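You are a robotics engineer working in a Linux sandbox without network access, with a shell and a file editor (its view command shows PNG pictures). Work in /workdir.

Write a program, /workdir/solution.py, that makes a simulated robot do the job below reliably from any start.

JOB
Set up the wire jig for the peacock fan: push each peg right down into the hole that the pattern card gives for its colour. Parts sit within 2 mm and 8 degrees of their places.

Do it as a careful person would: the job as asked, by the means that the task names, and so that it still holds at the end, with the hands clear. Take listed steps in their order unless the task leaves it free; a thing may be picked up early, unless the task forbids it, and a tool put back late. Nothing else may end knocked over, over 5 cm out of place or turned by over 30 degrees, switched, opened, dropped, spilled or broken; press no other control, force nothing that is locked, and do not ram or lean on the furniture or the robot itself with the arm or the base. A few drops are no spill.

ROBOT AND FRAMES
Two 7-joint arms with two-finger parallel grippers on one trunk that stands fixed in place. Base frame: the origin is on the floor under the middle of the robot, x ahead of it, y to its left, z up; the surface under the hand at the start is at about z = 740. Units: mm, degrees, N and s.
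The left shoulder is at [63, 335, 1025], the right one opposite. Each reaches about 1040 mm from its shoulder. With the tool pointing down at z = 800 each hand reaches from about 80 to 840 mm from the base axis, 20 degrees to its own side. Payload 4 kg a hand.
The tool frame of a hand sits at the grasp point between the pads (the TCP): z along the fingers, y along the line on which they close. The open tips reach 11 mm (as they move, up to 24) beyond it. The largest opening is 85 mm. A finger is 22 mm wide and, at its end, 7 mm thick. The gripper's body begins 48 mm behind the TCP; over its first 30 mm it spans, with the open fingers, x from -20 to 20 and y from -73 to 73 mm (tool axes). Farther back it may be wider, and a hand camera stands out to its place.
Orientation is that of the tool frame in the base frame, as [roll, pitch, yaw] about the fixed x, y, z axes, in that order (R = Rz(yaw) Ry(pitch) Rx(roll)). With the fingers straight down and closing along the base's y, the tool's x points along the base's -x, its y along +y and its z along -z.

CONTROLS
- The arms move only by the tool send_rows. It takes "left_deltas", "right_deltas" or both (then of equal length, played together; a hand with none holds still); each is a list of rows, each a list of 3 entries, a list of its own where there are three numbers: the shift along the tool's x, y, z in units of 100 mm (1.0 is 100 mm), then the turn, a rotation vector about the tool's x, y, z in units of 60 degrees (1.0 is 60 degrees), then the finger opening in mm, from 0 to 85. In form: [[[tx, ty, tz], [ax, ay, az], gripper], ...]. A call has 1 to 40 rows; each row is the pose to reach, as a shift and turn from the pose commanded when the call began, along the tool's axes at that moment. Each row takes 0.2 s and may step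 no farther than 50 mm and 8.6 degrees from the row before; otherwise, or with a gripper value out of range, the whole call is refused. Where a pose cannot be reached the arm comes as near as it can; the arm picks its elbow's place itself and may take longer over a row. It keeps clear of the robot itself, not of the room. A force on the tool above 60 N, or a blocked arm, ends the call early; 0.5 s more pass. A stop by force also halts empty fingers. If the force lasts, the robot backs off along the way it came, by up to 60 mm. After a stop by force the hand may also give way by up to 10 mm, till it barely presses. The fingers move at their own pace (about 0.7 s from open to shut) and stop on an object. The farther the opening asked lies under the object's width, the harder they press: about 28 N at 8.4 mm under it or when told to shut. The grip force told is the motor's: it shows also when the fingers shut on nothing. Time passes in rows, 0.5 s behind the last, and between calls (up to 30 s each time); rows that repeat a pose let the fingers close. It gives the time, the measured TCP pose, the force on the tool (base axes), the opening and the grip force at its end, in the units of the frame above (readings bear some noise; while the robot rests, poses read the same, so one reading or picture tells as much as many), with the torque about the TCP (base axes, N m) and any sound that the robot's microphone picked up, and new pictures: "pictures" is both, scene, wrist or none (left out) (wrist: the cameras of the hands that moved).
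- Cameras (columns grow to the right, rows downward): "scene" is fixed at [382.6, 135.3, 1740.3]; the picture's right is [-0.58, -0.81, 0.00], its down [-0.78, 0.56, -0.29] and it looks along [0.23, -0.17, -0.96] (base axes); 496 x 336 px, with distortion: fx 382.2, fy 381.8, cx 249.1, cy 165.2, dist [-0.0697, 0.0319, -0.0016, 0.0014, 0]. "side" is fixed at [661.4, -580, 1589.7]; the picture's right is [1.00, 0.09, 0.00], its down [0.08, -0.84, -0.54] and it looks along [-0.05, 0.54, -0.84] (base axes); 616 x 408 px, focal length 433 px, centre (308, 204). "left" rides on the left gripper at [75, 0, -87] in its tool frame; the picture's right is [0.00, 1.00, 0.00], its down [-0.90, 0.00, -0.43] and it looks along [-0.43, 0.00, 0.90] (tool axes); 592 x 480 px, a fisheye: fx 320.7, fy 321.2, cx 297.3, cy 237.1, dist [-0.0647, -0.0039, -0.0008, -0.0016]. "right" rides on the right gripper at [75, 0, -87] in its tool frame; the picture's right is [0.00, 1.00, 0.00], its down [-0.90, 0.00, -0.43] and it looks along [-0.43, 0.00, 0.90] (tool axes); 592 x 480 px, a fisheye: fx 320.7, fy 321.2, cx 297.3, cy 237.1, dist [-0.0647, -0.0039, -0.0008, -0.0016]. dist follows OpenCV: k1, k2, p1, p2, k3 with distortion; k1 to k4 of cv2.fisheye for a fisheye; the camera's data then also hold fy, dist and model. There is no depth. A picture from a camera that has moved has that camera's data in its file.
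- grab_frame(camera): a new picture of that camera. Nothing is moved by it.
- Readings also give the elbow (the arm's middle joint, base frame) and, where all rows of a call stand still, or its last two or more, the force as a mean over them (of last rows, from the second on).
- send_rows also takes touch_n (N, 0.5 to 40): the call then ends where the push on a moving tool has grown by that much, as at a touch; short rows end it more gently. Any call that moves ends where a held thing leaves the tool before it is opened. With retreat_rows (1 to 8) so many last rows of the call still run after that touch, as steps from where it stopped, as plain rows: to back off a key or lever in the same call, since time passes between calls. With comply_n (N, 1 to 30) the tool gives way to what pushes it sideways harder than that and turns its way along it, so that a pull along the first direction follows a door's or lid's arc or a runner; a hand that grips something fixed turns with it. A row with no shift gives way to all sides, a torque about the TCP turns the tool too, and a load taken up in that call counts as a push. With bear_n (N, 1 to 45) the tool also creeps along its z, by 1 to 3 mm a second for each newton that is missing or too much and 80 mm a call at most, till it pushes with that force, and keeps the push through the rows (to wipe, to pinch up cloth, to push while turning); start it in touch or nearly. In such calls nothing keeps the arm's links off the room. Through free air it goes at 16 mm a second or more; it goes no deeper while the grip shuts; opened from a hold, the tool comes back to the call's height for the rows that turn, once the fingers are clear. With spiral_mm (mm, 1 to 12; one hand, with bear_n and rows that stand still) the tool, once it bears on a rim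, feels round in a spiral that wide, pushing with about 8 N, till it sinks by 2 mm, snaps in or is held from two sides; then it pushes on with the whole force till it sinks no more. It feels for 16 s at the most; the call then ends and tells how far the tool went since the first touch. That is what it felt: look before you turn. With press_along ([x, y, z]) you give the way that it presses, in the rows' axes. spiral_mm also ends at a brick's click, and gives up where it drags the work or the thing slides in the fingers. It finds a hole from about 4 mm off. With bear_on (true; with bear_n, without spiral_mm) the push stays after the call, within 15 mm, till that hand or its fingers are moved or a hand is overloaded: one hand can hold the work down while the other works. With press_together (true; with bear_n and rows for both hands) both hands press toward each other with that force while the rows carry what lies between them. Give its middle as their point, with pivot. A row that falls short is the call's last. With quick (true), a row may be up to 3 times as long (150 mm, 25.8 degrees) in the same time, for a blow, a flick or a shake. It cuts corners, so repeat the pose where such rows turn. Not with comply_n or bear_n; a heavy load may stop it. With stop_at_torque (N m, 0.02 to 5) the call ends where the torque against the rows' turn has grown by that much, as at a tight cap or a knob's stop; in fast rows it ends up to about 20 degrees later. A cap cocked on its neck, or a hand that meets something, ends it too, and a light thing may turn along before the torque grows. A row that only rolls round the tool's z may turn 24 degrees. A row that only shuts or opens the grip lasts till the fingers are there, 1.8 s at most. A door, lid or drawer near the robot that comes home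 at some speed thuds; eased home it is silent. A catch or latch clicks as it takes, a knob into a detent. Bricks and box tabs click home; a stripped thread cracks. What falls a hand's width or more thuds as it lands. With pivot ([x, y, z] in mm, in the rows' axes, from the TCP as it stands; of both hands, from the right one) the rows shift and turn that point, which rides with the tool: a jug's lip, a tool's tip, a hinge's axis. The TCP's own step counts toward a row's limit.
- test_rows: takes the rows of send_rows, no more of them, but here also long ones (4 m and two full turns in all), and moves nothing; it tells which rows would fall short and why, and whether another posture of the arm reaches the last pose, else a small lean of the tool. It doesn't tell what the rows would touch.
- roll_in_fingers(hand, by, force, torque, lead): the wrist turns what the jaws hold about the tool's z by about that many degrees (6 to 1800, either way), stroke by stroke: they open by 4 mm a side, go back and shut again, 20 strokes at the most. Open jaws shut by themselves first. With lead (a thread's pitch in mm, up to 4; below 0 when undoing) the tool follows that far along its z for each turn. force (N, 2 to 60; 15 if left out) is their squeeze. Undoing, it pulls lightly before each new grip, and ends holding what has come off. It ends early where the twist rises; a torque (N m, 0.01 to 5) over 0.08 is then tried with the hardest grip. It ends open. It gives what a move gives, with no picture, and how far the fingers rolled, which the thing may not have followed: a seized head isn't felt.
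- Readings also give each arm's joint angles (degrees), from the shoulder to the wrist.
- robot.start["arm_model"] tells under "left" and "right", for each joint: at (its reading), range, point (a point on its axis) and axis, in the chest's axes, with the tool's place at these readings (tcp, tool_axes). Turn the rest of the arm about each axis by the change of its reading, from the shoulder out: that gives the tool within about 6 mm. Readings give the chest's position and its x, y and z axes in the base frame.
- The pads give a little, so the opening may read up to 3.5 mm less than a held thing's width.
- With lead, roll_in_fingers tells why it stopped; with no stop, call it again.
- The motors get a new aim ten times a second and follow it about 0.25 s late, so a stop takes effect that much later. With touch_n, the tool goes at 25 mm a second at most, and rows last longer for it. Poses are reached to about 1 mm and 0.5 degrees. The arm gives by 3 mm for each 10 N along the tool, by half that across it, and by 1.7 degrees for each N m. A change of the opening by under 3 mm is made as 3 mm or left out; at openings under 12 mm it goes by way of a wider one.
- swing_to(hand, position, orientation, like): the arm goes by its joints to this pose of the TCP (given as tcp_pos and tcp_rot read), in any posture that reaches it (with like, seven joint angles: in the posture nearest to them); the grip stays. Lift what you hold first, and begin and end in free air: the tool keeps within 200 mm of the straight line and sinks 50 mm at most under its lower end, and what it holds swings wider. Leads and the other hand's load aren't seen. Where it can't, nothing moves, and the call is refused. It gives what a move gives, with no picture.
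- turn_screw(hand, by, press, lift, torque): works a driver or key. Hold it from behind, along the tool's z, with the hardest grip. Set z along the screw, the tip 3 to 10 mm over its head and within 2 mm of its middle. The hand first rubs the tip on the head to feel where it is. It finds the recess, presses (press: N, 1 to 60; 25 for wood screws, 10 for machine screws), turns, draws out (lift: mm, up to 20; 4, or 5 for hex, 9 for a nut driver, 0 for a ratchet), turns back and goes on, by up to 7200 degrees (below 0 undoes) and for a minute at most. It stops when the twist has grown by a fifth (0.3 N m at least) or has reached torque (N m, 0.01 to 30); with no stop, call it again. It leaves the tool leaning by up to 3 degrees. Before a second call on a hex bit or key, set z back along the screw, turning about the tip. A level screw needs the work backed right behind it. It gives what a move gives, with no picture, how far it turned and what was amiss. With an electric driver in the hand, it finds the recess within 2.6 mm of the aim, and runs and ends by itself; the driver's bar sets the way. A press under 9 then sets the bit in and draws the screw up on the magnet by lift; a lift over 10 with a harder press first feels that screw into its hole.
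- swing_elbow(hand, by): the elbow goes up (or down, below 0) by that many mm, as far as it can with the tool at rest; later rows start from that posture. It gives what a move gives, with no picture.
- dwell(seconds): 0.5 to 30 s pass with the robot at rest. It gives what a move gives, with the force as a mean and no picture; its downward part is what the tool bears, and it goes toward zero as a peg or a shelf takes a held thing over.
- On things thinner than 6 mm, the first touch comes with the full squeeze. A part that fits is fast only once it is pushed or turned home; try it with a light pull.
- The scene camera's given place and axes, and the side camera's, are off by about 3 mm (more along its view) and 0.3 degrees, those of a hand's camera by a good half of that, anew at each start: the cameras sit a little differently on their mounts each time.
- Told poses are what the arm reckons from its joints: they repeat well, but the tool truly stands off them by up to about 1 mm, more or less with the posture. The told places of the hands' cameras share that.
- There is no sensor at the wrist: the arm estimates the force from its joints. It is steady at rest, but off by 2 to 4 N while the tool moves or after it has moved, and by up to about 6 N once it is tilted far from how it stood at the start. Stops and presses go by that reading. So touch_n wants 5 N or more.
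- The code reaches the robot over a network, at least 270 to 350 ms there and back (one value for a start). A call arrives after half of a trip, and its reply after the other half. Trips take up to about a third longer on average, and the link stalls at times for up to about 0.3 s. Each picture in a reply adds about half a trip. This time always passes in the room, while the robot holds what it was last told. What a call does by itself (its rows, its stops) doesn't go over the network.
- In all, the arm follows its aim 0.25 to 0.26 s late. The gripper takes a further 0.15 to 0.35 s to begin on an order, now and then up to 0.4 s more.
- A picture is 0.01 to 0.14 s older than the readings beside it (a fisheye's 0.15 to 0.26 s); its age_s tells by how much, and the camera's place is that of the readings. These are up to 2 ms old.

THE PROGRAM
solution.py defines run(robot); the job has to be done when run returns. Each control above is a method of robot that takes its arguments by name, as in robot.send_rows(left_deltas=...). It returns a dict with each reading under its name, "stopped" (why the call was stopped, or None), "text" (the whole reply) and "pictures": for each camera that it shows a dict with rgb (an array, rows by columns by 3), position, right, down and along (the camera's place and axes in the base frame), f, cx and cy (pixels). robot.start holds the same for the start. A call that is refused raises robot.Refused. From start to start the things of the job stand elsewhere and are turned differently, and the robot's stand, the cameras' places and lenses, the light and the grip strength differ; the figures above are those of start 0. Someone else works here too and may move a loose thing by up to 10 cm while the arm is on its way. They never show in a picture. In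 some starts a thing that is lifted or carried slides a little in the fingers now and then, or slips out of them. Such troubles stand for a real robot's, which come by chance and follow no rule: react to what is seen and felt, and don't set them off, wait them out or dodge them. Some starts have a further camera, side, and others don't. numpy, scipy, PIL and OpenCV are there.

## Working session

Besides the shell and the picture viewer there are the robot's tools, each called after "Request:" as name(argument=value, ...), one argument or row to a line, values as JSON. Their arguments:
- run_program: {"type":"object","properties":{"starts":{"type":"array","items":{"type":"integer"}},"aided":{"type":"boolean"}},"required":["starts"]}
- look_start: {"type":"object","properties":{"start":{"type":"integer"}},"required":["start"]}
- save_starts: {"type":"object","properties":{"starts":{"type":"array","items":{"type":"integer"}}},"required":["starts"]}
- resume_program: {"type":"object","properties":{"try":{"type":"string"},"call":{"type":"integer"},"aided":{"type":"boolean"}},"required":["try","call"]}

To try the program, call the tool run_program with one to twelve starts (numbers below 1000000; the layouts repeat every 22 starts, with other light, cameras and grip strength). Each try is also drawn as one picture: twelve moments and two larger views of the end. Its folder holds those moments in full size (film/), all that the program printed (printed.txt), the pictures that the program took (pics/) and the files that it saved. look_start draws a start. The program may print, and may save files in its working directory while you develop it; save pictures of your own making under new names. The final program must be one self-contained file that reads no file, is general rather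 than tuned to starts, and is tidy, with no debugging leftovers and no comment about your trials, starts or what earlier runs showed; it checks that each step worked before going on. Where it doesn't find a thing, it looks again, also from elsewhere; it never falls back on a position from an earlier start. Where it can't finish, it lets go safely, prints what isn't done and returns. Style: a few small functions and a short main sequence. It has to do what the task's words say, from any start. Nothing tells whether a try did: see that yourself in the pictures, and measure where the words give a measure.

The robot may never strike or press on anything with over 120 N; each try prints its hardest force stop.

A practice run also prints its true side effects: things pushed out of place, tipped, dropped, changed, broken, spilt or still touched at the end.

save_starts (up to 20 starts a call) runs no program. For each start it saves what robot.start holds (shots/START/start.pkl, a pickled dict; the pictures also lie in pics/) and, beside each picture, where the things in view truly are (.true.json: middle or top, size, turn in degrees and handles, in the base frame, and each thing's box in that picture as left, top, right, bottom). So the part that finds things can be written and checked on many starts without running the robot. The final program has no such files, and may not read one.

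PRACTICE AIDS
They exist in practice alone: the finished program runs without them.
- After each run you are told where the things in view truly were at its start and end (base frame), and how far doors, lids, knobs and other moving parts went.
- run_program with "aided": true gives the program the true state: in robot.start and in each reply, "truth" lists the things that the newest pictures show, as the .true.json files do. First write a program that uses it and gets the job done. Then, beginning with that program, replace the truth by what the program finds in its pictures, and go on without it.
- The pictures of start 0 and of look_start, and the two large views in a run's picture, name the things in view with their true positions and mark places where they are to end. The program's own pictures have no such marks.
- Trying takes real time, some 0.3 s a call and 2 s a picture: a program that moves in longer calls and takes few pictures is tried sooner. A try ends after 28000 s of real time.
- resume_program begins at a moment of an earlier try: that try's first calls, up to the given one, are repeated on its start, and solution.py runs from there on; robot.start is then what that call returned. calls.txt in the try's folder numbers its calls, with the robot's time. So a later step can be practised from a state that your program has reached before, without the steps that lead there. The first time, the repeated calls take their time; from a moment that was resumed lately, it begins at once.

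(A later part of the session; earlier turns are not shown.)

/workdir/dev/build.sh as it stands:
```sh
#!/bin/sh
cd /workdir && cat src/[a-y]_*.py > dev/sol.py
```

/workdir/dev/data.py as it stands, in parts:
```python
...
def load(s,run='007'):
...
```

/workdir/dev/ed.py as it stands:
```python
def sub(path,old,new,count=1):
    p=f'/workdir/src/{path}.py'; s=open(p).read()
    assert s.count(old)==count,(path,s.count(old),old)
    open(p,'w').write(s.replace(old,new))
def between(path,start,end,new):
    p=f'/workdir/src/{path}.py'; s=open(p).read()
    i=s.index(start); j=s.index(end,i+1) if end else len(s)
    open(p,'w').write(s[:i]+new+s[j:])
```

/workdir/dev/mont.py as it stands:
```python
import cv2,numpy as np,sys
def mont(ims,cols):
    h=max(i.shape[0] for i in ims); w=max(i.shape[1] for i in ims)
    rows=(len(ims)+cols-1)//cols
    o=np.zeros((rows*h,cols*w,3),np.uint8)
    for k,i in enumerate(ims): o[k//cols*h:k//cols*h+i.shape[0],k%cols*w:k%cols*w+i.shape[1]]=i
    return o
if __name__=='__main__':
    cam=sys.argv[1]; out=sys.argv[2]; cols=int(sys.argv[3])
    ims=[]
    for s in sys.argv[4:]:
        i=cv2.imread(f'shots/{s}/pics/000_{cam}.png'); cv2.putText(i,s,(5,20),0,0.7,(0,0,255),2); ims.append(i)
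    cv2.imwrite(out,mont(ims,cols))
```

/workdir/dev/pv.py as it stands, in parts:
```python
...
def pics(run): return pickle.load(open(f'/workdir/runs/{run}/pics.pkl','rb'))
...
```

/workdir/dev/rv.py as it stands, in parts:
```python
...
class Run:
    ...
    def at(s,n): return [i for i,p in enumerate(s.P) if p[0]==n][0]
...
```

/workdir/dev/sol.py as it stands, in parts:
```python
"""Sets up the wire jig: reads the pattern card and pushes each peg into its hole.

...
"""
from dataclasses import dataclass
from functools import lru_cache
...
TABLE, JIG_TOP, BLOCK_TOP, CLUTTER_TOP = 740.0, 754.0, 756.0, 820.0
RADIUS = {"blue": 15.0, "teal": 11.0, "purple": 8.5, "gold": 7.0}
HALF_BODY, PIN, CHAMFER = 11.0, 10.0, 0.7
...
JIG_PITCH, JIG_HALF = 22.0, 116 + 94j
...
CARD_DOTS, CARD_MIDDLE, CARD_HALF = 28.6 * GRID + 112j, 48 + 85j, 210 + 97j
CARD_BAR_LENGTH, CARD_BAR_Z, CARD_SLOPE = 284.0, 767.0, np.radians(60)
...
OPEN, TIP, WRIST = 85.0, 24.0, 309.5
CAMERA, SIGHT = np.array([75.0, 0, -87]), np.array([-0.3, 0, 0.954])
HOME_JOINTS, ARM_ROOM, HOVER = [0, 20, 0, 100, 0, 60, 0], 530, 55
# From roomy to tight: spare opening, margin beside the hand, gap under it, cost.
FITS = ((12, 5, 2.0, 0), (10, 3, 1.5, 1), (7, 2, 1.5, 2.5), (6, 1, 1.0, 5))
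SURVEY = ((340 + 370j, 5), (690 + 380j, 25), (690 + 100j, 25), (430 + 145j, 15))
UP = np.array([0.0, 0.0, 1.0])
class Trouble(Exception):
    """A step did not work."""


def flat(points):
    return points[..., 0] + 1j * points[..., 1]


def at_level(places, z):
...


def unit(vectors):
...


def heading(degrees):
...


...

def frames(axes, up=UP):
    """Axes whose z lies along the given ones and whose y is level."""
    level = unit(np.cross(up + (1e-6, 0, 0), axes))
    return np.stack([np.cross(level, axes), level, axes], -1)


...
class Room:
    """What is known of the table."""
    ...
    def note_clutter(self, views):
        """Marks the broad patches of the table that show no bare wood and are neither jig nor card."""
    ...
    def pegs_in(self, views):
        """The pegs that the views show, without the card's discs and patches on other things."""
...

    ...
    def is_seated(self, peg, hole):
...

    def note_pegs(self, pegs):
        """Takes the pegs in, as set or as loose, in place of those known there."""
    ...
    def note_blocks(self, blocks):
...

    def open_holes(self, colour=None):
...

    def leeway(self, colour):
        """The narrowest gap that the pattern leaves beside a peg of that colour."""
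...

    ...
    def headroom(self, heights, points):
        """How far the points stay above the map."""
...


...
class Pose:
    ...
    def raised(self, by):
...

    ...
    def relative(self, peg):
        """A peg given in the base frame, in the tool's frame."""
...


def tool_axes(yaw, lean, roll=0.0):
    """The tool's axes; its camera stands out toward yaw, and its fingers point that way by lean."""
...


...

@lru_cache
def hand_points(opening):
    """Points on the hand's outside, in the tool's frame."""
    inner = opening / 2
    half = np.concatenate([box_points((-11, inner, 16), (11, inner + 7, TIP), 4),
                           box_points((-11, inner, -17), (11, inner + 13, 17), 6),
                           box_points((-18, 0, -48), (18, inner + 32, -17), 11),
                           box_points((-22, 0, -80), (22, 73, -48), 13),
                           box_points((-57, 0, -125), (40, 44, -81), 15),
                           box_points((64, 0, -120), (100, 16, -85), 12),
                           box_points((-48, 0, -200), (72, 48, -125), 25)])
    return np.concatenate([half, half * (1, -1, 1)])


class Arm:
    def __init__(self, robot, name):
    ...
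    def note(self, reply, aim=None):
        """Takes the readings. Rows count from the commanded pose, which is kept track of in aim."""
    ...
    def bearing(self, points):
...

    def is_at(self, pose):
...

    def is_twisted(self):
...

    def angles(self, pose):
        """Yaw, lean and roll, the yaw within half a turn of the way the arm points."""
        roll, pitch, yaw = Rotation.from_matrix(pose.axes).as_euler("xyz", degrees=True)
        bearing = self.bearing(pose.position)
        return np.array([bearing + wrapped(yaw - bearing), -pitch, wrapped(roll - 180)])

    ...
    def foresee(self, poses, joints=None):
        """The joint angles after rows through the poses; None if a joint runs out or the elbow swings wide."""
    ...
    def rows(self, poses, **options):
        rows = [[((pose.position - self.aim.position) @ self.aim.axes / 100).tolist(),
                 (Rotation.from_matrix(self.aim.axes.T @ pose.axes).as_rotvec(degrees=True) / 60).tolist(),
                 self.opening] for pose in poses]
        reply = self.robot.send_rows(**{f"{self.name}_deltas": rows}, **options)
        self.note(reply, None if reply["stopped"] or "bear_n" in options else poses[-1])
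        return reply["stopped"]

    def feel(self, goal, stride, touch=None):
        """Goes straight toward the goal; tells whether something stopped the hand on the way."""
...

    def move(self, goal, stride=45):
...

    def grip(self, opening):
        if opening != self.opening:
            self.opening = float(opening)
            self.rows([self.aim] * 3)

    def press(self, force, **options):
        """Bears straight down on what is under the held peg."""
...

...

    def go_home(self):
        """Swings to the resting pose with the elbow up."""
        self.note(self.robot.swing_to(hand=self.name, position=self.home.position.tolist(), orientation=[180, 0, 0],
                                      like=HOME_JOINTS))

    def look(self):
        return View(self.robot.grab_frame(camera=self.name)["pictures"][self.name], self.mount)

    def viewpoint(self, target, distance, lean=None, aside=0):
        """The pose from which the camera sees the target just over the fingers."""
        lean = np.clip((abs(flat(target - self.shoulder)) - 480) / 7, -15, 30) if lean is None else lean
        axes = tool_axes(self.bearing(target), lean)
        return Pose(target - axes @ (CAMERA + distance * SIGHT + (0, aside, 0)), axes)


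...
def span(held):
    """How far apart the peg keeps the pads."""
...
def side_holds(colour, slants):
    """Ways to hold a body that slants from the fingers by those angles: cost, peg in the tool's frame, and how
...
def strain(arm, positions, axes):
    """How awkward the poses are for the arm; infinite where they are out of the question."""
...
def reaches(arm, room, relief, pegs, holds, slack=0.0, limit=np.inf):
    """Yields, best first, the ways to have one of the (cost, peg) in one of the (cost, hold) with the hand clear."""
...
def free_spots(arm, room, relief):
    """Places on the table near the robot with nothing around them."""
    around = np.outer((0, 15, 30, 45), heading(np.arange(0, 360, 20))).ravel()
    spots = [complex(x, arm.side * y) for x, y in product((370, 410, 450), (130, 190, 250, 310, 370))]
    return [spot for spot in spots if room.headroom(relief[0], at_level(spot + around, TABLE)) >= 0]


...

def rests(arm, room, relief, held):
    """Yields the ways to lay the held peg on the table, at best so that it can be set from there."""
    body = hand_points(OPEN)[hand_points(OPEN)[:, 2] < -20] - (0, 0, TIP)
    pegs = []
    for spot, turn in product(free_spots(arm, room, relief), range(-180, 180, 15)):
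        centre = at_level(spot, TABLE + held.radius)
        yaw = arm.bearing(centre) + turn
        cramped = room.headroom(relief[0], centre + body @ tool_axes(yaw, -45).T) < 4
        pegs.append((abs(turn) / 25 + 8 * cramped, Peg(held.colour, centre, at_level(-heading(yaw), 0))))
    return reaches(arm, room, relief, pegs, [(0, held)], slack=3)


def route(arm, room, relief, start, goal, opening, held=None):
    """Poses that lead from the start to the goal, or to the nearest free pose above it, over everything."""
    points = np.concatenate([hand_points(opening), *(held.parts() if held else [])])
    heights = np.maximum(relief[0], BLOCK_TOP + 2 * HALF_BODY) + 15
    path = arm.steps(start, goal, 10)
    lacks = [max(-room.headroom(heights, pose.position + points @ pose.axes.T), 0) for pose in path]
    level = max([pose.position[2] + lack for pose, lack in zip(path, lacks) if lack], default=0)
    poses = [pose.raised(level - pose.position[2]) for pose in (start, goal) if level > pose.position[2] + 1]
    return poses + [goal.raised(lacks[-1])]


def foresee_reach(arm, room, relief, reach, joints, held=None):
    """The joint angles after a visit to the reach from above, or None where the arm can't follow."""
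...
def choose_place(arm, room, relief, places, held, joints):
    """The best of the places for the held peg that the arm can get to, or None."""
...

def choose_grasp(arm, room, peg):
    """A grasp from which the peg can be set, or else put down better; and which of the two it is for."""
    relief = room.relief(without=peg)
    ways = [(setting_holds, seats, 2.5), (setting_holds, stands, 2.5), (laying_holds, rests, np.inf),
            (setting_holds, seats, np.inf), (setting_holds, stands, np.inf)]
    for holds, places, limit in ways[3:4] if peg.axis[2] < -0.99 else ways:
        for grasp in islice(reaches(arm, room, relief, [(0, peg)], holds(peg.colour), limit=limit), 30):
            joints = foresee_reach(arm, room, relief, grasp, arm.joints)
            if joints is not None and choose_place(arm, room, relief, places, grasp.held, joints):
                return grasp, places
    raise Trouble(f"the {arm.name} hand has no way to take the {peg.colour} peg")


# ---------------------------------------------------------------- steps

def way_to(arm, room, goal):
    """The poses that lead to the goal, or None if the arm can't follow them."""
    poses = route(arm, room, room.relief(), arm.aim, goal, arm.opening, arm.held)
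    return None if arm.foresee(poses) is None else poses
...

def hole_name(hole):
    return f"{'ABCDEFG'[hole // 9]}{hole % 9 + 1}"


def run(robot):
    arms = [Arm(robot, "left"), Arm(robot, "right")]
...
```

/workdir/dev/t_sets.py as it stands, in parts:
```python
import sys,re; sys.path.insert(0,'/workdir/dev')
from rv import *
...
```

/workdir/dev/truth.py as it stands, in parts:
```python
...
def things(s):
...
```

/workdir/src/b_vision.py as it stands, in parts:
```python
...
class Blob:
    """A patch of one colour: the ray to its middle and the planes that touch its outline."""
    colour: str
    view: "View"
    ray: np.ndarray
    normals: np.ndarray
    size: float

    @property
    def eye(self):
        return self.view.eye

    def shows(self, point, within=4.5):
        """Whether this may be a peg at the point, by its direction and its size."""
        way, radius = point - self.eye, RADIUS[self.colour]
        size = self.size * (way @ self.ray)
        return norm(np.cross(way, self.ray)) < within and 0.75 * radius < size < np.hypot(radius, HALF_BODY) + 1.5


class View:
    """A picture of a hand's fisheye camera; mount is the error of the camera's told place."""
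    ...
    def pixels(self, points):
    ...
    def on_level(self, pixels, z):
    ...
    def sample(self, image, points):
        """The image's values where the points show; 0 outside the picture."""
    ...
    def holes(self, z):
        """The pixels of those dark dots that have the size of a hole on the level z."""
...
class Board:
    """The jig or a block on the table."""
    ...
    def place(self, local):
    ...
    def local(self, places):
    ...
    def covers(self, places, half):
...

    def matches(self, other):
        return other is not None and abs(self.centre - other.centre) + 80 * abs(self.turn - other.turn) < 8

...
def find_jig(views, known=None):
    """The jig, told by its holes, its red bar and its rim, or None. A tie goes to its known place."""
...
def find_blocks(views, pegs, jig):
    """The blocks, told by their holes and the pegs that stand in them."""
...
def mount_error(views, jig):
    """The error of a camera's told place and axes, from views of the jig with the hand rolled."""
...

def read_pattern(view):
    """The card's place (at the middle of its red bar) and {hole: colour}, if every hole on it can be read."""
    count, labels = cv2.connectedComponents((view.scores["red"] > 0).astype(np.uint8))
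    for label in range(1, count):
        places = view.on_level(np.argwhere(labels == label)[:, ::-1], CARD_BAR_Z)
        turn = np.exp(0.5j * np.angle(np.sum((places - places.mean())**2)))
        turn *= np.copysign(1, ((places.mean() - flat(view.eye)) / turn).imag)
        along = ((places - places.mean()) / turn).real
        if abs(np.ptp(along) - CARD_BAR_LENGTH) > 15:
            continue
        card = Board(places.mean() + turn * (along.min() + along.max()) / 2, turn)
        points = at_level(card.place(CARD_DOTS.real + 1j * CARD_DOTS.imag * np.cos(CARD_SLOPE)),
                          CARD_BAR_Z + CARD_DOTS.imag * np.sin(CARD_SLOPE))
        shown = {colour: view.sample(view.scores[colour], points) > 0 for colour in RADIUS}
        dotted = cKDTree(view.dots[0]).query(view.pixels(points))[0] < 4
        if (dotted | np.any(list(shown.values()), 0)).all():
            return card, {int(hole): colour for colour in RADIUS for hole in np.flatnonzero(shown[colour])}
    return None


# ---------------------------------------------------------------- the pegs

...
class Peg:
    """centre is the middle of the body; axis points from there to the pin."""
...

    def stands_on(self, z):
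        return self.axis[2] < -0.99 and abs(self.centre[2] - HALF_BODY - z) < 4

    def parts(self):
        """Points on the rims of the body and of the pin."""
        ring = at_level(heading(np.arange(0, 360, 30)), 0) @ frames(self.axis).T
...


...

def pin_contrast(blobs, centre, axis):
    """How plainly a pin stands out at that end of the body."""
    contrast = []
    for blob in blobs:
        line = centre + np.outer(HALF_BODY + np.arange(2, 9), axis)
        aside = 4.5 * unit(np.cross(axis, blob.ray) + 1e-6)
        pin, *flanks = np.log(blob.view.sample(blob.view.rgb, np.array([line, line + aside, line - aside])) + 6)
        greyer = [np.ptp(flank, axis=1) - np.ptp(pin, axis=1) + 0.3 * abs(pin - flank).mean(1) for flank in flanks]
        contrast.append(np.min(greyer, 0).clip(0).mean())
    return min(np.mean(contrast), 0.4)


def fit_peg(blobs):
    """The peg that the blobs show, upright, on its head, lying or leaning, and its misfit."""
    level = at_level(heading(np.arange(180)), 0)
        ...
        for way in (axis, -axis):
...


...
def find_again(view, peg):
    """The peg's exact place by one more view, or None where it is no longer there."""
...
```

View /workdir/tmp/a.png

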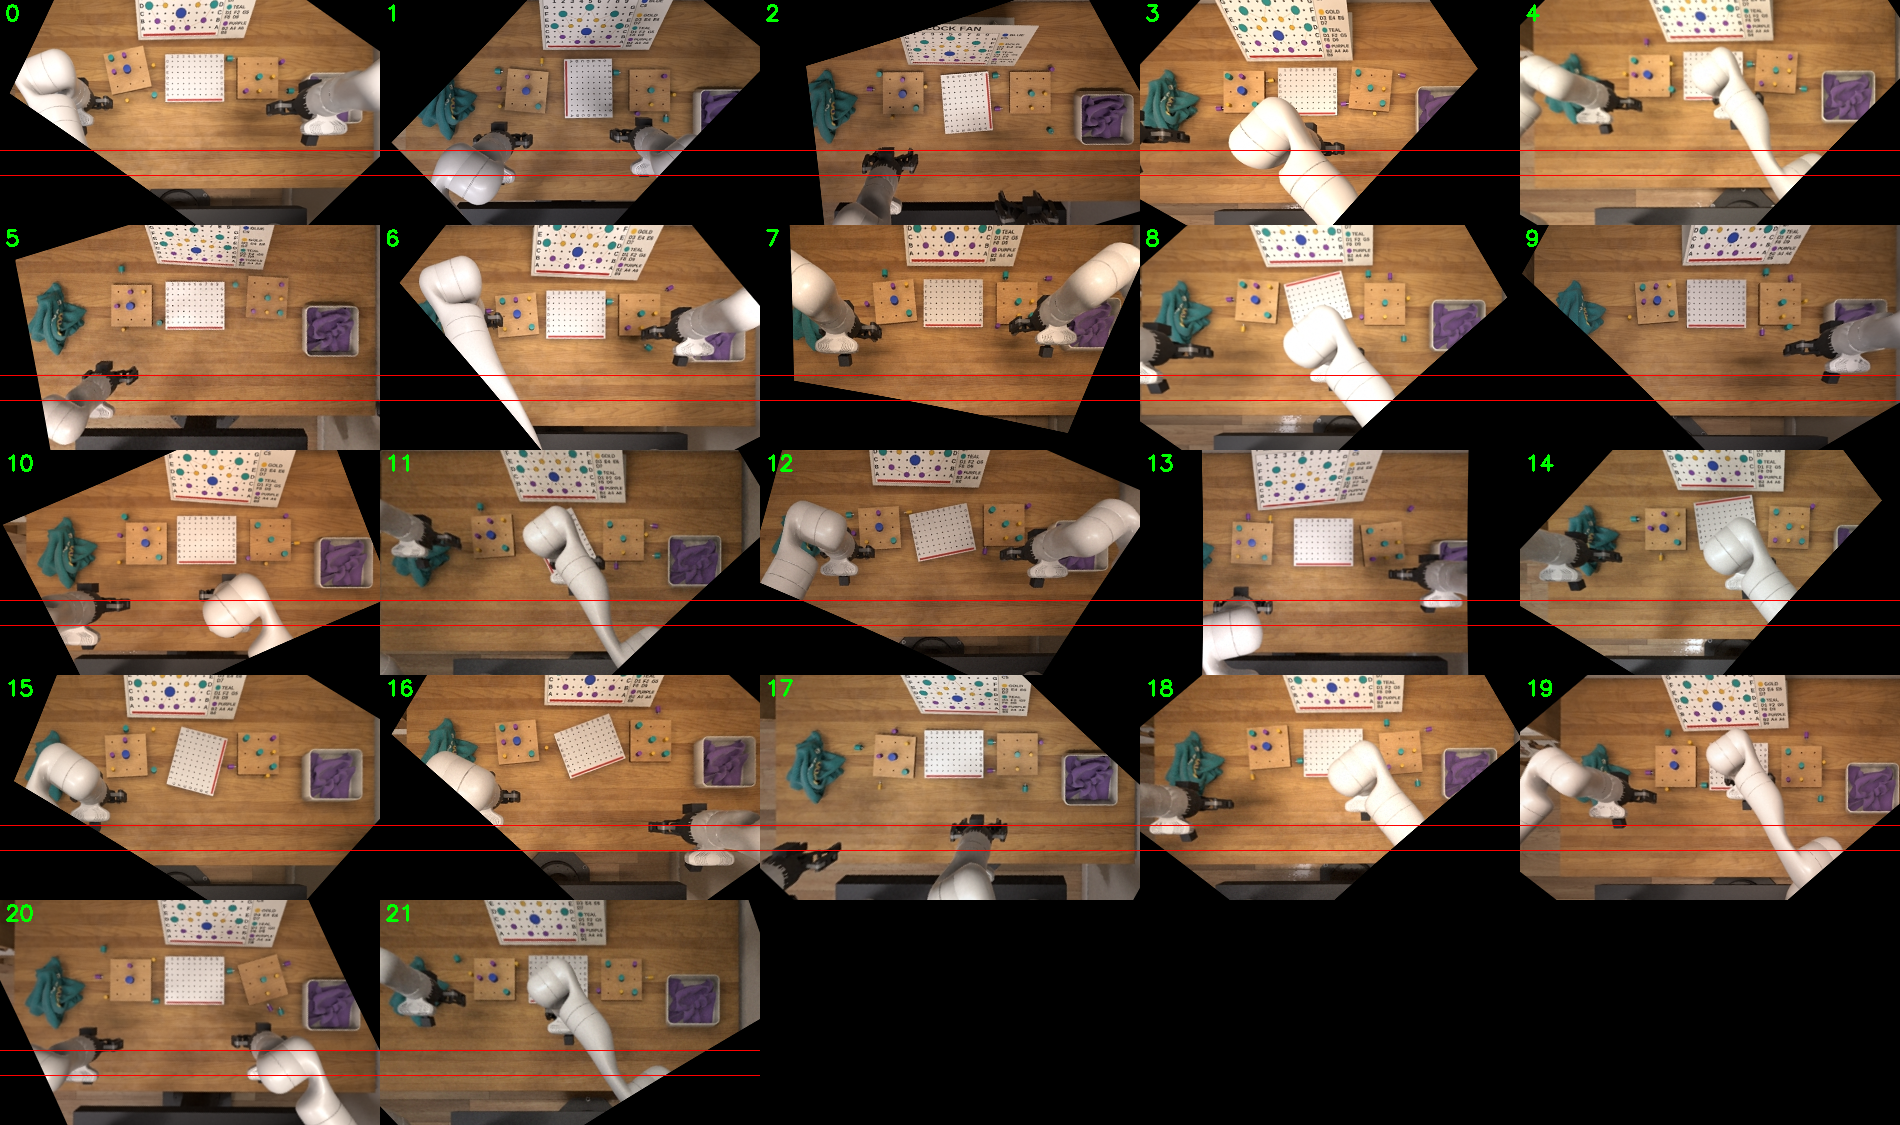

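```bash
cd /workdir && python3 - <<'EOF'
import sys; sys.path.insert(0,'/workdir/dev')
from ed import *
# ---- head
between('a_head','"""Sets up','from dataclasses','''"""Sets up the wire jig: reads the pattern card and pushes each peg into the hole for its colour.

Upright pegs go straight to the jig. Any other is first stood on its pin on a free part of the table:
it is taken with the hand leaning one way and put down with the hand leaning the other way, if need be
after being laid out for that. All places come from the pictures of the hands' cameras.
"""
from contextlib import suppress
''')
sub('a_head','''    """A step did not work."""
''','''    """A step did not work."""


class OutOfReach(Trouble):
    """The arm can't follow the way to a pose."""
''')
# ---- vision
between('b_vision','def read_pattern','# ---------------------------------------------------------------- the pegs','''def on_card(card, local):
    """Points on the card's sloping face."""
    places = card.place(local.real + 1j * local.imag * np.cos(CARD_SLOPE))
    return at_level(places, CARD_BAR_Z + local.imag * np.sin(CARD_SLOPE))


def read_pattern(view):
    """The card's place (at the middle of its red bar) and {hole: colour}, if every hole on it can be read."""
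    count, labels = cv2.connectedComponents((view.scores["red"] > 0).astype(np.uint8))
    for label in range(1, count):
        places = view.on_level(np.argwhere(labels == label)[:, ::-1], CARD_BAR_Z)
        turn = np.exp(0.5j * np.angle(np.sum((places - places.mean())**2)))
        turn *= np.copysign(1, ((places.mean() - flat(view.eye)) / turn).imag)
        along = ((places - places.mean()) / turn).real
        if abs(np.ptp(along) - CARD_BAR_LENGTH) > 15:
            continue
        card, pattern = Board(places.mean() + turn * (along.min() + along.max()) / 2, turn), {}
        for colour, radius in RADIUS.items():
            rings = on_card(card, CARD_DOTS[:, None] + 0.6 * radius * heading(np.arange(0, 360, 30)))
            share = (view.sample(view.scores[colour], rings) > 0).mean(1)
            pattern.update((int(hole), colour) for hole in np.flatnonzero(share > 0.6))
        gaps = cKDTree(view.dots[0]).query(view.pixels(on_card(card, CARD_DOTS)))[0]
        if pattern and all(gap < 4 or hole in pattern for hole, gap in enumerate(gaps)):
            return card, pattern
    return None


''')
between('b_vision','def pin_contrast','def fit_peg','''def pin_contrast(blobs, centre, axis):
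    """How plainly a pin stands out at that end of the body: greyer than its flanks, and lighter or darker."""
    line, contrast = centre + np.outer(HALF_BODY + np.arange(2, 10), axis), []
    for blob in blobs:
        aside = np.outer((-1.5, 0, 1.5, -4.5, 4.5), unit(np.cross(axis, blob.ray) + 1e-6))
        logs = np.log(blob.view.sample(blob.view.rgb, line + aside[:, None]) + 6)
        pin, flanks = logs[:3, None], logs[3:]
        greyer = np.ptp(flanks, axis=-1) - np.ptp(pin, axis=-1)
        apart = np.minimum(greyer, 3 * greyer) + abs(pin - flanks).mean(-1)
        contrast.append(apart.min(1).max(0).clip(0, 0.4).mean())
    return np.mean(contrast)


''')
between('b_vision','    def stands_on','    def parts','''    @property
    def upright(self):
        return self.axis[2] < -0.99

    def stands_on(self, z):
        return abs(self.axis[2]) > 0.99 and abs(self.centre[2] - HALF_BODY - z) < 6.5

''')
# ---- arm
between('d_arm','    def go_home','    def look','''    def go_home(self):
        """Swings to the resting pose with the elbow up, if the other arm leaves room for that."""
        with suppress(self.robot.Refused):
            self.note(self.robot.swing_to(hand=self.name, position=self.home.position.tolist(),
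                                          orientation=[180, 0, 0], like=HOME_JOINTS))

''')
between('d_arm','        lean = np.clip((abs','        axes = tool_axes(self.bearing(target)','''        if lean is None:
            lean = np.interp(abs(flat(target - self.shoulder)), (250, 320, 480, 750), (-10, 0, 15, 30))
''')
# ---- plan
between('e_plan','@lru_cache\ndef setting_holds','@lru_cache\ndef laying_holds','''@lru_cache
def setting_holds(colour):
    """Holds that are firm enough to push a peg home, with the fingertips clear of the jig."""
    return [(cost + 3 * abs(held.axis[0]), held) for cost, held, along, _ in side_holds(colour, (15, 25))
            if along <= HALF_BODY - 4.5]


@lru_cache
def standing_holds(colour):
    """Holds in which a peg can be stood on its pin."""
    return [(cost + abs(held.axis[0]), held) for cost, held, along, _ in side_holds(colour, (15, 25, 35, 45))
            if along <= HALF_BODY + 3]


''')
sub('e_plan','product((370, 410, 450), (130, 190, 250, 310, 370))','product(range(370, 531, 40), range(70, 371, 60))')
between('e_plan','def rests','def route','''def rests(arm, room, relief, held):
    """Yields the ways to lay the held peg on the table, at best so that it can be stood up from there."""
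    body = hand_points(OPEN)[hand_points(OPEN)[:, 2] < -20] - (0, 0, TIP)
    pegs = []
    for spot, turn in product(free_spots(arm, room, relief), range(-180, 180, 15)):
        centre = at_level(spot, TABLE + held.radius)
        yaw = arm.bearing(centre) + turn
        axes = tool_axes(yaw, -45)
        cramped = room.headroom(relief[0], centre + body @ axes.T) < 4
        cost = min(strain(arm, centre - TIP * axes[:, 2], axes) + abs(turn) / 60 + 8 * cramped, 8 + abs(turn) / 60)
        pegs.append((cost, Peg(held.colour, centre, at_level(-heading(yaw), 0))))
    return reaches(arm, room, relief, pegs, [(0, held)], slack=3)


''')
between('e_plan','def choose_grasp',None,'''def choose_grasp(arm, room, peg):
    """A grasp from which the peg can be set, or else put down better, and the kind of place that it is for."""
    relief = room.relief(without=peg)
    if not peg.upright:
        ways = [(standing_holds, stands, 2.5), (laying_holds, rests, np.inf), (standing_holds, stands, np.inf)]
    elif any(abs(spot - flat(peg.centre)) < 10 for spot in free_spots(arm, room, relief)):
        ways = [(setting_holds, seats, np.inf)]
    else:
        ways = [(setting_holds, seats, np.inf), (standing_holds, stands, np.inf)]
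    for holds, places, limit in ways:
        for grasp in islice(reaches(arm, room, relief, [(0, peg)], holds(peg.colour), limit=limit), 30):
            joints = foresee_reach(arm, room, relief, grasp, arm.joints)
            if joints is not None and choose_place(arm, room, relief, places, grasp.held, joints):
                return grasp, places
    raise Trouble(f"the {arm.name} hand has no way to take the {peg.colour} peg")


''')
EOF
cat > src/f_steps.py <<'EOF'
# ---------------------------------------------------------------- moving about and looking

def way_to(arm, room, goal):
    """The poses that lead to the goal, or None if the arm can't follow them."""
    poses = route(arm, room, room.relief(), arm.aim, goal, arm.opening, arm.held)
    return None if arm.foresee(poses) is None else poses


def travel(arm, room, goal):
    poses = way_to(arm, room, goal)
    if not poses and not arm.held:
        park(arm, room)
        poses = way_to(arm, room, goal)
    if not poses:
        raise OutOfReach(f"the {arm.name} arm can't get there")
    for pose in poses:
        if not arm.is_at(pose):
            arm.move(pose, 25 if arm.held else 45)


def park(arm, room):
    """Takes the hand out of the way and gives the arm its usual posture back."""
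    upward = arm.aim.raised(max(arm.home.position[2] - arm.aim.position[2], 0))
    for pose in way_to(arm, room, arm.home) or [upward]:
        if not arm.is_at(pose):
            arm.feel(pose, 45)
    if not arm.is_home():
        arm.go_home()


def get_ready(arms):
    """Brings both arms home; a hand that is far out comes in first, so that it swings clear of any wall."""
    for arm in arms:
        if abs(arm.pose.position[1]) > 400:
            arm.feel(Pose(arm.pose.position * (1, 0, 1) + arm.home.position * (0, 1, 0), arm.pose.axes), 45)
    for arm in arms + arms:
        if not arm.is_home():
            arm.go_home()


def views_from(arm, room, poses):
    """Yields a picture from each of the poses that the arm can get to."""
    for pose in poses:
        with suppress(OutOfReach):
            travel(arm, room, pose)
            yield arm.look()


def read_card(arms):
    """The card's place and its pattern, once two looks agree on that."""
    patterns = []
    for (x, y), arm in product(((570, 100), (570, 0), (530, 210), (510, 50)), arms):
        arm.move(Pose(np.array([x, arm.side * y, 1060.0]), tool_axes(-15 * arm.side, 55)))
        card, pattern = read_pattern(arm.look()) or (None, None)
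        arm.move(arm.home)
        if pattern and pattern in patterns:
            return card, pattern
        patterns.append(pattern)
    raise Trouble("the pattern card could not be read")


def locate_jig(arm, room):
    """Looks for the jig, first from close to where it was last, then from higher up."""
    looks = [(room.jig.centre, 190, 15), (room.jig.centre, 300, None)] if room.jig else []
    looks += [(complex(x, arm.side * y), 300, None) for x, y in ((620, 40), (540, -50), (700, 100))]
    poses = [arm.viewpoint(at_level(place, JIG_TOP), distance, lean) for place, distance, lean in looks]
    for view in views_from(arm, room, poses):
        if jig := find_jig([view], room.jig):
            room.jig = jig
            return
    raise Trouble("the jig was not found")


def calibrate(arm, room):
    """Finds how the hand's camera truly sits, by rolling the hand over the jig."""
    locate_jig(arm, room)
    middle = at_level(room.jig.centre, JIG_TOP)
    axes = tool_axes(arm.bearing(middle), 15)
    rolls = Rotation.from_rotvec(np.outer((-65, 0, 65), UP), degrees=True).as_matrix()
    views = views_from(arm, room, [Pose(middle - 150 * axes[:, 2], axes @ roll) for roll in rolls])
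    views = [view for view in views if room.jig.matches(find_jig([view], room.jig), 15)]
    if len(views) > 1:
        arm.mount = mount_error(views, room.jig)
    park(arm, room)


def survey(arms, room, shift):
    """Finds everything anew from high up; shift moves the viewpoints."""
    views = []
    for arm in arms:
        park(arm, room)
    for arm in arms:
        poses = [arm.viewpoint(at_level(place + shift, TABLE) * (1, arm.side, 1), 385, lean) for place, lean in SURVEY]
        views += views_from(arm, room, poses)
        park(arm, room)
    room.jig = find_jig(views, room.jig) or room.jig
    room.note_clutter(views)
    pegs = room.pegs_in(views)
    room.note_blocks(find_blocks(views, pegs, room.jig))
    room.pegs, room.filled = [], set()
    room.note_pegs(pegs)


def examine(arm, room, lead):
    """Looks from close by at where a peg should be, and gives it as it truly is."""
    poses = [arm.viewpoint(lead.centre, 200, aside=arm.side * aside) for aside in (40, -40, -120, -200)]
    views = list(islice(views_from(arm, room, poses), 2))
    if len(views) < 2:
        raise Trouble(f"the {arm.name} arm can't get a look at the {lead.colour} peg")
    pegs = room.pegs_in(views)
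    room.note_blocks(find_blocks(views, pegs, room.jig))
    room.pegs = [peg for peg in room.pegs if peg is not lead]
    room.note_pegs([peg for peg in pegs if norm(peg.centre - lead.centre) < 130])
    near = [peg for peg in room.pegs if peg.colour == lead.colour and norm(peg.centre - lead.centre) < 40]
    if not near:
        raise Trouble(f"the {lead.colour} peg is not where it was seen")
    return min(near, key=lambda peg: norm(peg.centre - lead.centre))


# ---------------------------------------------------------------- handling the pegs

def take(arm, room, peg, grasp):
    travel(arm, room, grasp.pose.raised(HOVER))
    seen = find_again(arm.look(), peg)
    if not seen:
        raise Trouble(f"the {peg.colour} peg is no longer where it was")
    goal = Pose(grasp.pose.position + seen.centre - peg.centre, grasp.pose.axes)
    arm.grip(grasp.opening)
    arm.move(goal.raised(40))
    if arm.feel(goal, 4, touch=7):
        if arm.height_over(goal) > 3:
            raise Trouble("the fingers met something on the way to the peg")
        arm.move(arm.aim.raised(1.5))
    held = arm.pose.relative(seen)
    room.pegs.remove(peg)
    arm.grip(span(held) - 9)
    if abs(arm.width - span(held) + 1) > 3.5:
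        arm.grip(grasp.opening)
        raise Trouble(f"the fingers missed the {peg.colour} peg")
    arm.held = Peg(peg.colour, held.centre * (1, 0, 1) + grasp.held.centre * (0, 1, 0), grasp.held.axis)
    arm.move(goal.raised(15), 5)
    arm.move(goal.raised(HOVER), 20)


def let_go(arm, opening):
    arm.held = None
    arm.grip(opening)
    arm.move(arm.aim.raised(HOVER), 20)
    arm.grip(OPEN)


def put_down(arm, room, places):
    """Lowers the held peg till it touches one of the places, and gives it as it should be there."""
    rest = choose_place(arm, room, room.relief(), places, arm.held, arm.joints)
    if not rest:
        raise Trouble(f"there is no place to put the {arm.held.colour} peg down")
    travel(arm, room, rest.pose.raised(HOVER))
    if not arm.feel(rest.pose.raised(6), 5, touch=7):
        arm.feel(rest.pose.raised(-PIN - 2), 1.2, touch=5)
    room.pegs.append(rest.peg)
    let_go(arm, rest.opening)
    return rest.peg


def push_home(arm, room):
    """Lowers the held peg into a hole for its colour, feeling for it if need be, and presses it right down."""
    locate_jig(arm, room)
    seat = choose_place(arm, room, room.relief(), seats, arm.held, arm.joints)
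    if not seat:
        raise Trouble(f"no hole for the {arm.held.colour} peg can be reached")
    hole = next(hole for hole in room.pattern if room.is_seated(seat.peg, hole))
    travel(arm, room, seat.pose.raised(HOVER))
    arm.move(seat.pose.raised(40))
    if not arm.feel(seat.pose.raised(PIN + 4), 4, touch=7):
        arm.feel(seat.pose.raised(-1), 1.5, touch=5)
    for force, search in ((10, {}), (PUSH, {"spiral_mm": 5})):
        if 4 < arm.height_over(seat.pose) < PIN + 7:
            arm.press(force, **search)
    if arm.height_over(seat.pose) > 6:
        raise Trouble(f"the {arm.held.colour} peg did not go into {hole_name(hole)}")
    arm.press(PUSH)
    let_go(arm, seat.opening)
    if not find_again(arm.look(), room.seat(hole)):
        raise Trouble(f"the {room.pattern[hole]} peg does not stand in {hole_name(hole)}")
    room.filled.add(hole)


def set_peg(arms, arm, room, peg):
    """Sets the peg, after putting it down as often as it takes to have it upright."""
    for _ in range(8):
        for each in arms:
            if each is not arm or each.is_twisted():
                park(each, room)
        peg = examine(arm, room, peg)
        grasp, places = choose_grasp(arm, room, peg)
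        take(arm, room, peg, grasp)
        if places is seats:
            return push_home(arm, room)
        peg = put_down(arm, room, places)
    raise Trouble(f"the {peg.colour} peg would not stand up")


def recover(arm, room):
    """Lifts the hand clear and puts down what it still holds: on a free spot, or else gently where it is."""
    arm.rise()
    if arm.holds():
        with suppress(Trouble):
            put_down(arm, room, stands if arm.held.axis[2] > 0.7 else rests)
    if arm.holds():
        arm.feel(arm.aim.raised(TABLE - arm.aim.position[2]), 4, touch=5)
        arm.grip(span(arm.held) + 8)
    arm.held = None
    arm.rise()
    arm.grip(OPEN)


# ---------------------------------------------------------------- the job

def next_job(arms, room, failures):
    """The arm and the peg to go on with, or None. Pegs that lie on the jig come first, then those whose holes
    will be the hardest to get at. A peg that gave trouble waits, and then gets the other arm."""
    def doubt(arm, peg):
        across = arm.side * (peg.centre[1] - room.jig.centre.imag) < 0
        return 1.5 * across + sum(arm is who and norm(peg.centre - what.centre) < 15 for who, what in failures)

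    def rank(job):
        arm, peg = job
        return (doubt(arm, peg), not room.jig.covers(flat(peg.centre), JIG_HALF), room.leeway(peg.colour) > 22,
                -arm.side, not peg.upright, peg.centre[0])

    jobs = [job for job in product(arms, room.pegs) if room.open_holes(job[1].colour) and doubt(*job) < 4]
    return min(jobs, key=rank, default=None)


def set_loose_pegs(arms, room, failures):
    while job := next_job(arms, room, failures):
        arm, peg = job
        failures.append(job)
        set_peg(arms, arm, room, peg)
        failures.pop()


def fill_jig(arms, room):
    """Surveys the table and sets what is loose, till a survey shows the jig complete or several show no way on."""
    failures, fruitless = [], 0
    for turn in range(30):
        try:
            survey(arms, room, 30 * heading(140 * turn) * (turn > 0))
            fruitless = 0 if next_job(arms, room, failures) else fruitless + 1
            if not room.open_holes() or fruitless == 4:
                return
            set_loose_pegs(arms, room, failures)
        except Trouble as trouble:
            print(f"Looking again: {trouble}.")
            for arm in arms:
                recover(arm, room)
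    for arm in arms:
        park(arm, room)


def run(robot):
    arms = [Arm(robot, "left"), Arm(robot, "right")]
    try:
        get_ready(arms)
        room = Room(*read_card(arms))
        for arm in arms:
            calibrate(arm, room)
    except Trouble as trouble:
        print(f"Not done: no peg is set, because {trouble}.")
        return
    fill_jig(arms, room)
    missing = [f"{room.pattern[hole]} in {hole_name(hole)}" for hole in room.open_holes()]
    print(f"Not done: {', '.join(missing)}." if missing else f"Done: all {len(room.pattern)} pegs stand in their holes.")
EOF
python3 - <<'EOF'
import sys; sys.path.insert(0,'/workdir/dev')
from ed import *
sub('a_head','def frames(','''def hole_name(hole):
    return f"{'ABCDEFG'[hole // 9]}{hole % 9 + 1}"


def frames(''')
sub('a_head','HOME_JOINTS, ARM_ROOM, HOVER = [0, 20, 0, 100, 0, 60, 0], 530, 55\n','HOME_JOINTS, ARM_ROOM, HOVER = [0, 20, 0, 100, 0, 60, 0], 530, 55\nPUSH = 20  # N, to press a peg right down\n')
sub('b_vision','''    def matches(self, other):
        return other is not None and abs(self.centre - other.centre) + 80 * abs(self.turn - other.turn) < 8''','''    def matches(self, other, within=8):
        return other is not None and abs(self.centre - other.centre) + 80 * abs(self.turn - other.turn) < within''')
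sub('d_arm','''    def angles(self''','''    def is_home(self):
        return norm(self.pose.position - self.home.position) < 10 and not self.is_twisted()

    def height_over(self, pose):
        return self.pose.position[2] - pose.position[2]

    def angles(self''')
sub('d_arm','''    def grip(self''','''    def rise(self):
        """Lifts a hand that is down among the things."""
        if self.aim.position[2] < TABLE + 100:
            self.feel(self.aim.raised(min(TABLE + 110 - self.aim.position[2], HOVER)), 20)

    def grip(self''')
sub('d_arm','''        reply = self.robot.send_rows(**{f"{self.name}_deltas": rows}, **options)
''','''        try:
            reply = self.robot.send_rows(**{f"{self.name}_deltas": rows}, **options)
        except self.robot.Refused as refusal:
            raise Trouble(f"a move was refused ({refusal})") from None
''')
EOF
dev/build.sh; cat > dev/t_card.py <<'EOF'
import sys; sys.path.insert(0,'/workdir/dev')
from rv import *
import glob
PAT={22:'blue',**{h:'teal' for h in (27,35,46,52,58)},**{h:'purple' for h in (3,5,10,16)},**{h:'gold' for h in (29,33,39,41)}}
for d in sorted(glob.glob('/workdir/runs/0[1-9]*/pics.pkl')):
    P=pickle.load(open(d,'rb'))
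    for i in range(int(sys.argv[1]) if sys.argv[1:] else 1):
        v=View(P[i][2],np.zeros(6)); r=read_pattern(v)
        if not r: print(d,i,None); continue
        card,pat=r; lo,hi=1,0
        for colour,radius in RADIUS.items():
            sh=(v.sample(v.scores[colour],on_card(card,CARD_DOTS[:,None]+0.6*radius*heading(np.arange(0,360,30))))>0).mean(1)
            own=np.array([PAT.get(h)==colour for h in range(63)]); lo=min(lo,sh[own].min()); hi=max(hi,sh[~own].max())
        gaps=cKDTree(v.dots[0]).query(v.pixels(on_card(card,CARD_DOTS)))[0]
        print(d[14:-9],i,pat==PAT,round(lo,2),round(hi,2),'gap',round(max(g for h,g in enumerate(gaps) if h not in PAT),1),np.round(card.centre))
EOF
timeout 200 python3 dev/t_card.py; timeout 300 python3 dev/t_sets.py 010_start0 010_start10 010_start5 | grep -v "{'up': [0-9]*}"
```

```text
010_start0 0 True 1 0.08 gap 0.6 (854+47j)
010_start1 0 True 1 0.08 gap 0.7 (805-56j)
010_start10 0 True 1 0.08 gap 1.6 (792-84j)
010_start12 0 True 1 0.08 gap 0.3 (856+141j)
010_start3 0 True 1 0.08 gap 0.8 (769+167j)
010_start5 0 True 1 0.08 gap 0.6 (853-27j)
('examine', 'blue', 'block') {'miss': 2, 'up': 8} xy max 1.8 p90 1.5 z 0.1 [-1.2 1.6]
('examine', 'gold', 'head') {'head': 13} xy max 4.1 p90 1.9 z 0.0 [-11.7 3.1]
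('examine', 'gold', 'lying') {'lying': 68, 'miss': 1} xy max 2.4 p90 1.4 z 0.2 [-1.8 2.8]
('examine', 'gold', 'seat') {'up': 98, 'miss': 4} xy max 4.5 p90 2.7 z 1.6 [-2.7 4.4]
('examine', 'purple', 'block') {'up': 30, 'miss': 2} xy max 2.3 p90 2.0 z 0.7 [-1.6 3.0]
('examine', 'purple', 'lying') {'lying': 3} xy max 11.3 p90 9.4 z 2.7 [1.2 4.8]
('examine', 'purple', 'seat') {'miss': 32, 'up': 79} xy max 4.3 p90 3.0 z 0.8 [-2.8 4.2]
('examine', 'teal', 'block') {'up': 28, 'miss': 3} xy max 2.0 p90 1.8 z 0.3 [-2.0 2.7]
('examine', 'teal', 'head') {'head': 2, 'miss': 1} xy max 3.2 p90 3.0 z 0.5 [-1.6 2.7]
('examine', 'teal', 'lying') {'miss': 3, 'lying': 11} xy max 2.7 p90 2.4 z 0.4 [-4.4 2.6]
('examine', 'teal', 'seat') {'up': 144, 'miss': 15} xy max 4.8 p90 3.2 z 0.5 [-2.7 3.5]
('survey', 'gold', 'head') {'head': 13} xy max 2.1 p90 2.1 z 2.7 [-1.2 4.3]
('survey', 'gold', 'lying') {'lying': 14} xy max 2.4 p90 1.6 z 2.0 [-0.1 3.7]
('survey', 'purple', 'lying') {'lying': 1} xy max 0.6 p90 0.6 z -0.3 [-0.3 -0.3]
('survey', 'teal', 'head') {'head': 1} xy max 0.6 p90 0.6 z 2.4 [2.4 2.4]
('survey', 'teal', 'lying') {'lying': 3} xy max 2.0 p90 2.0 z 1.5 [-0.3 3.1]
```

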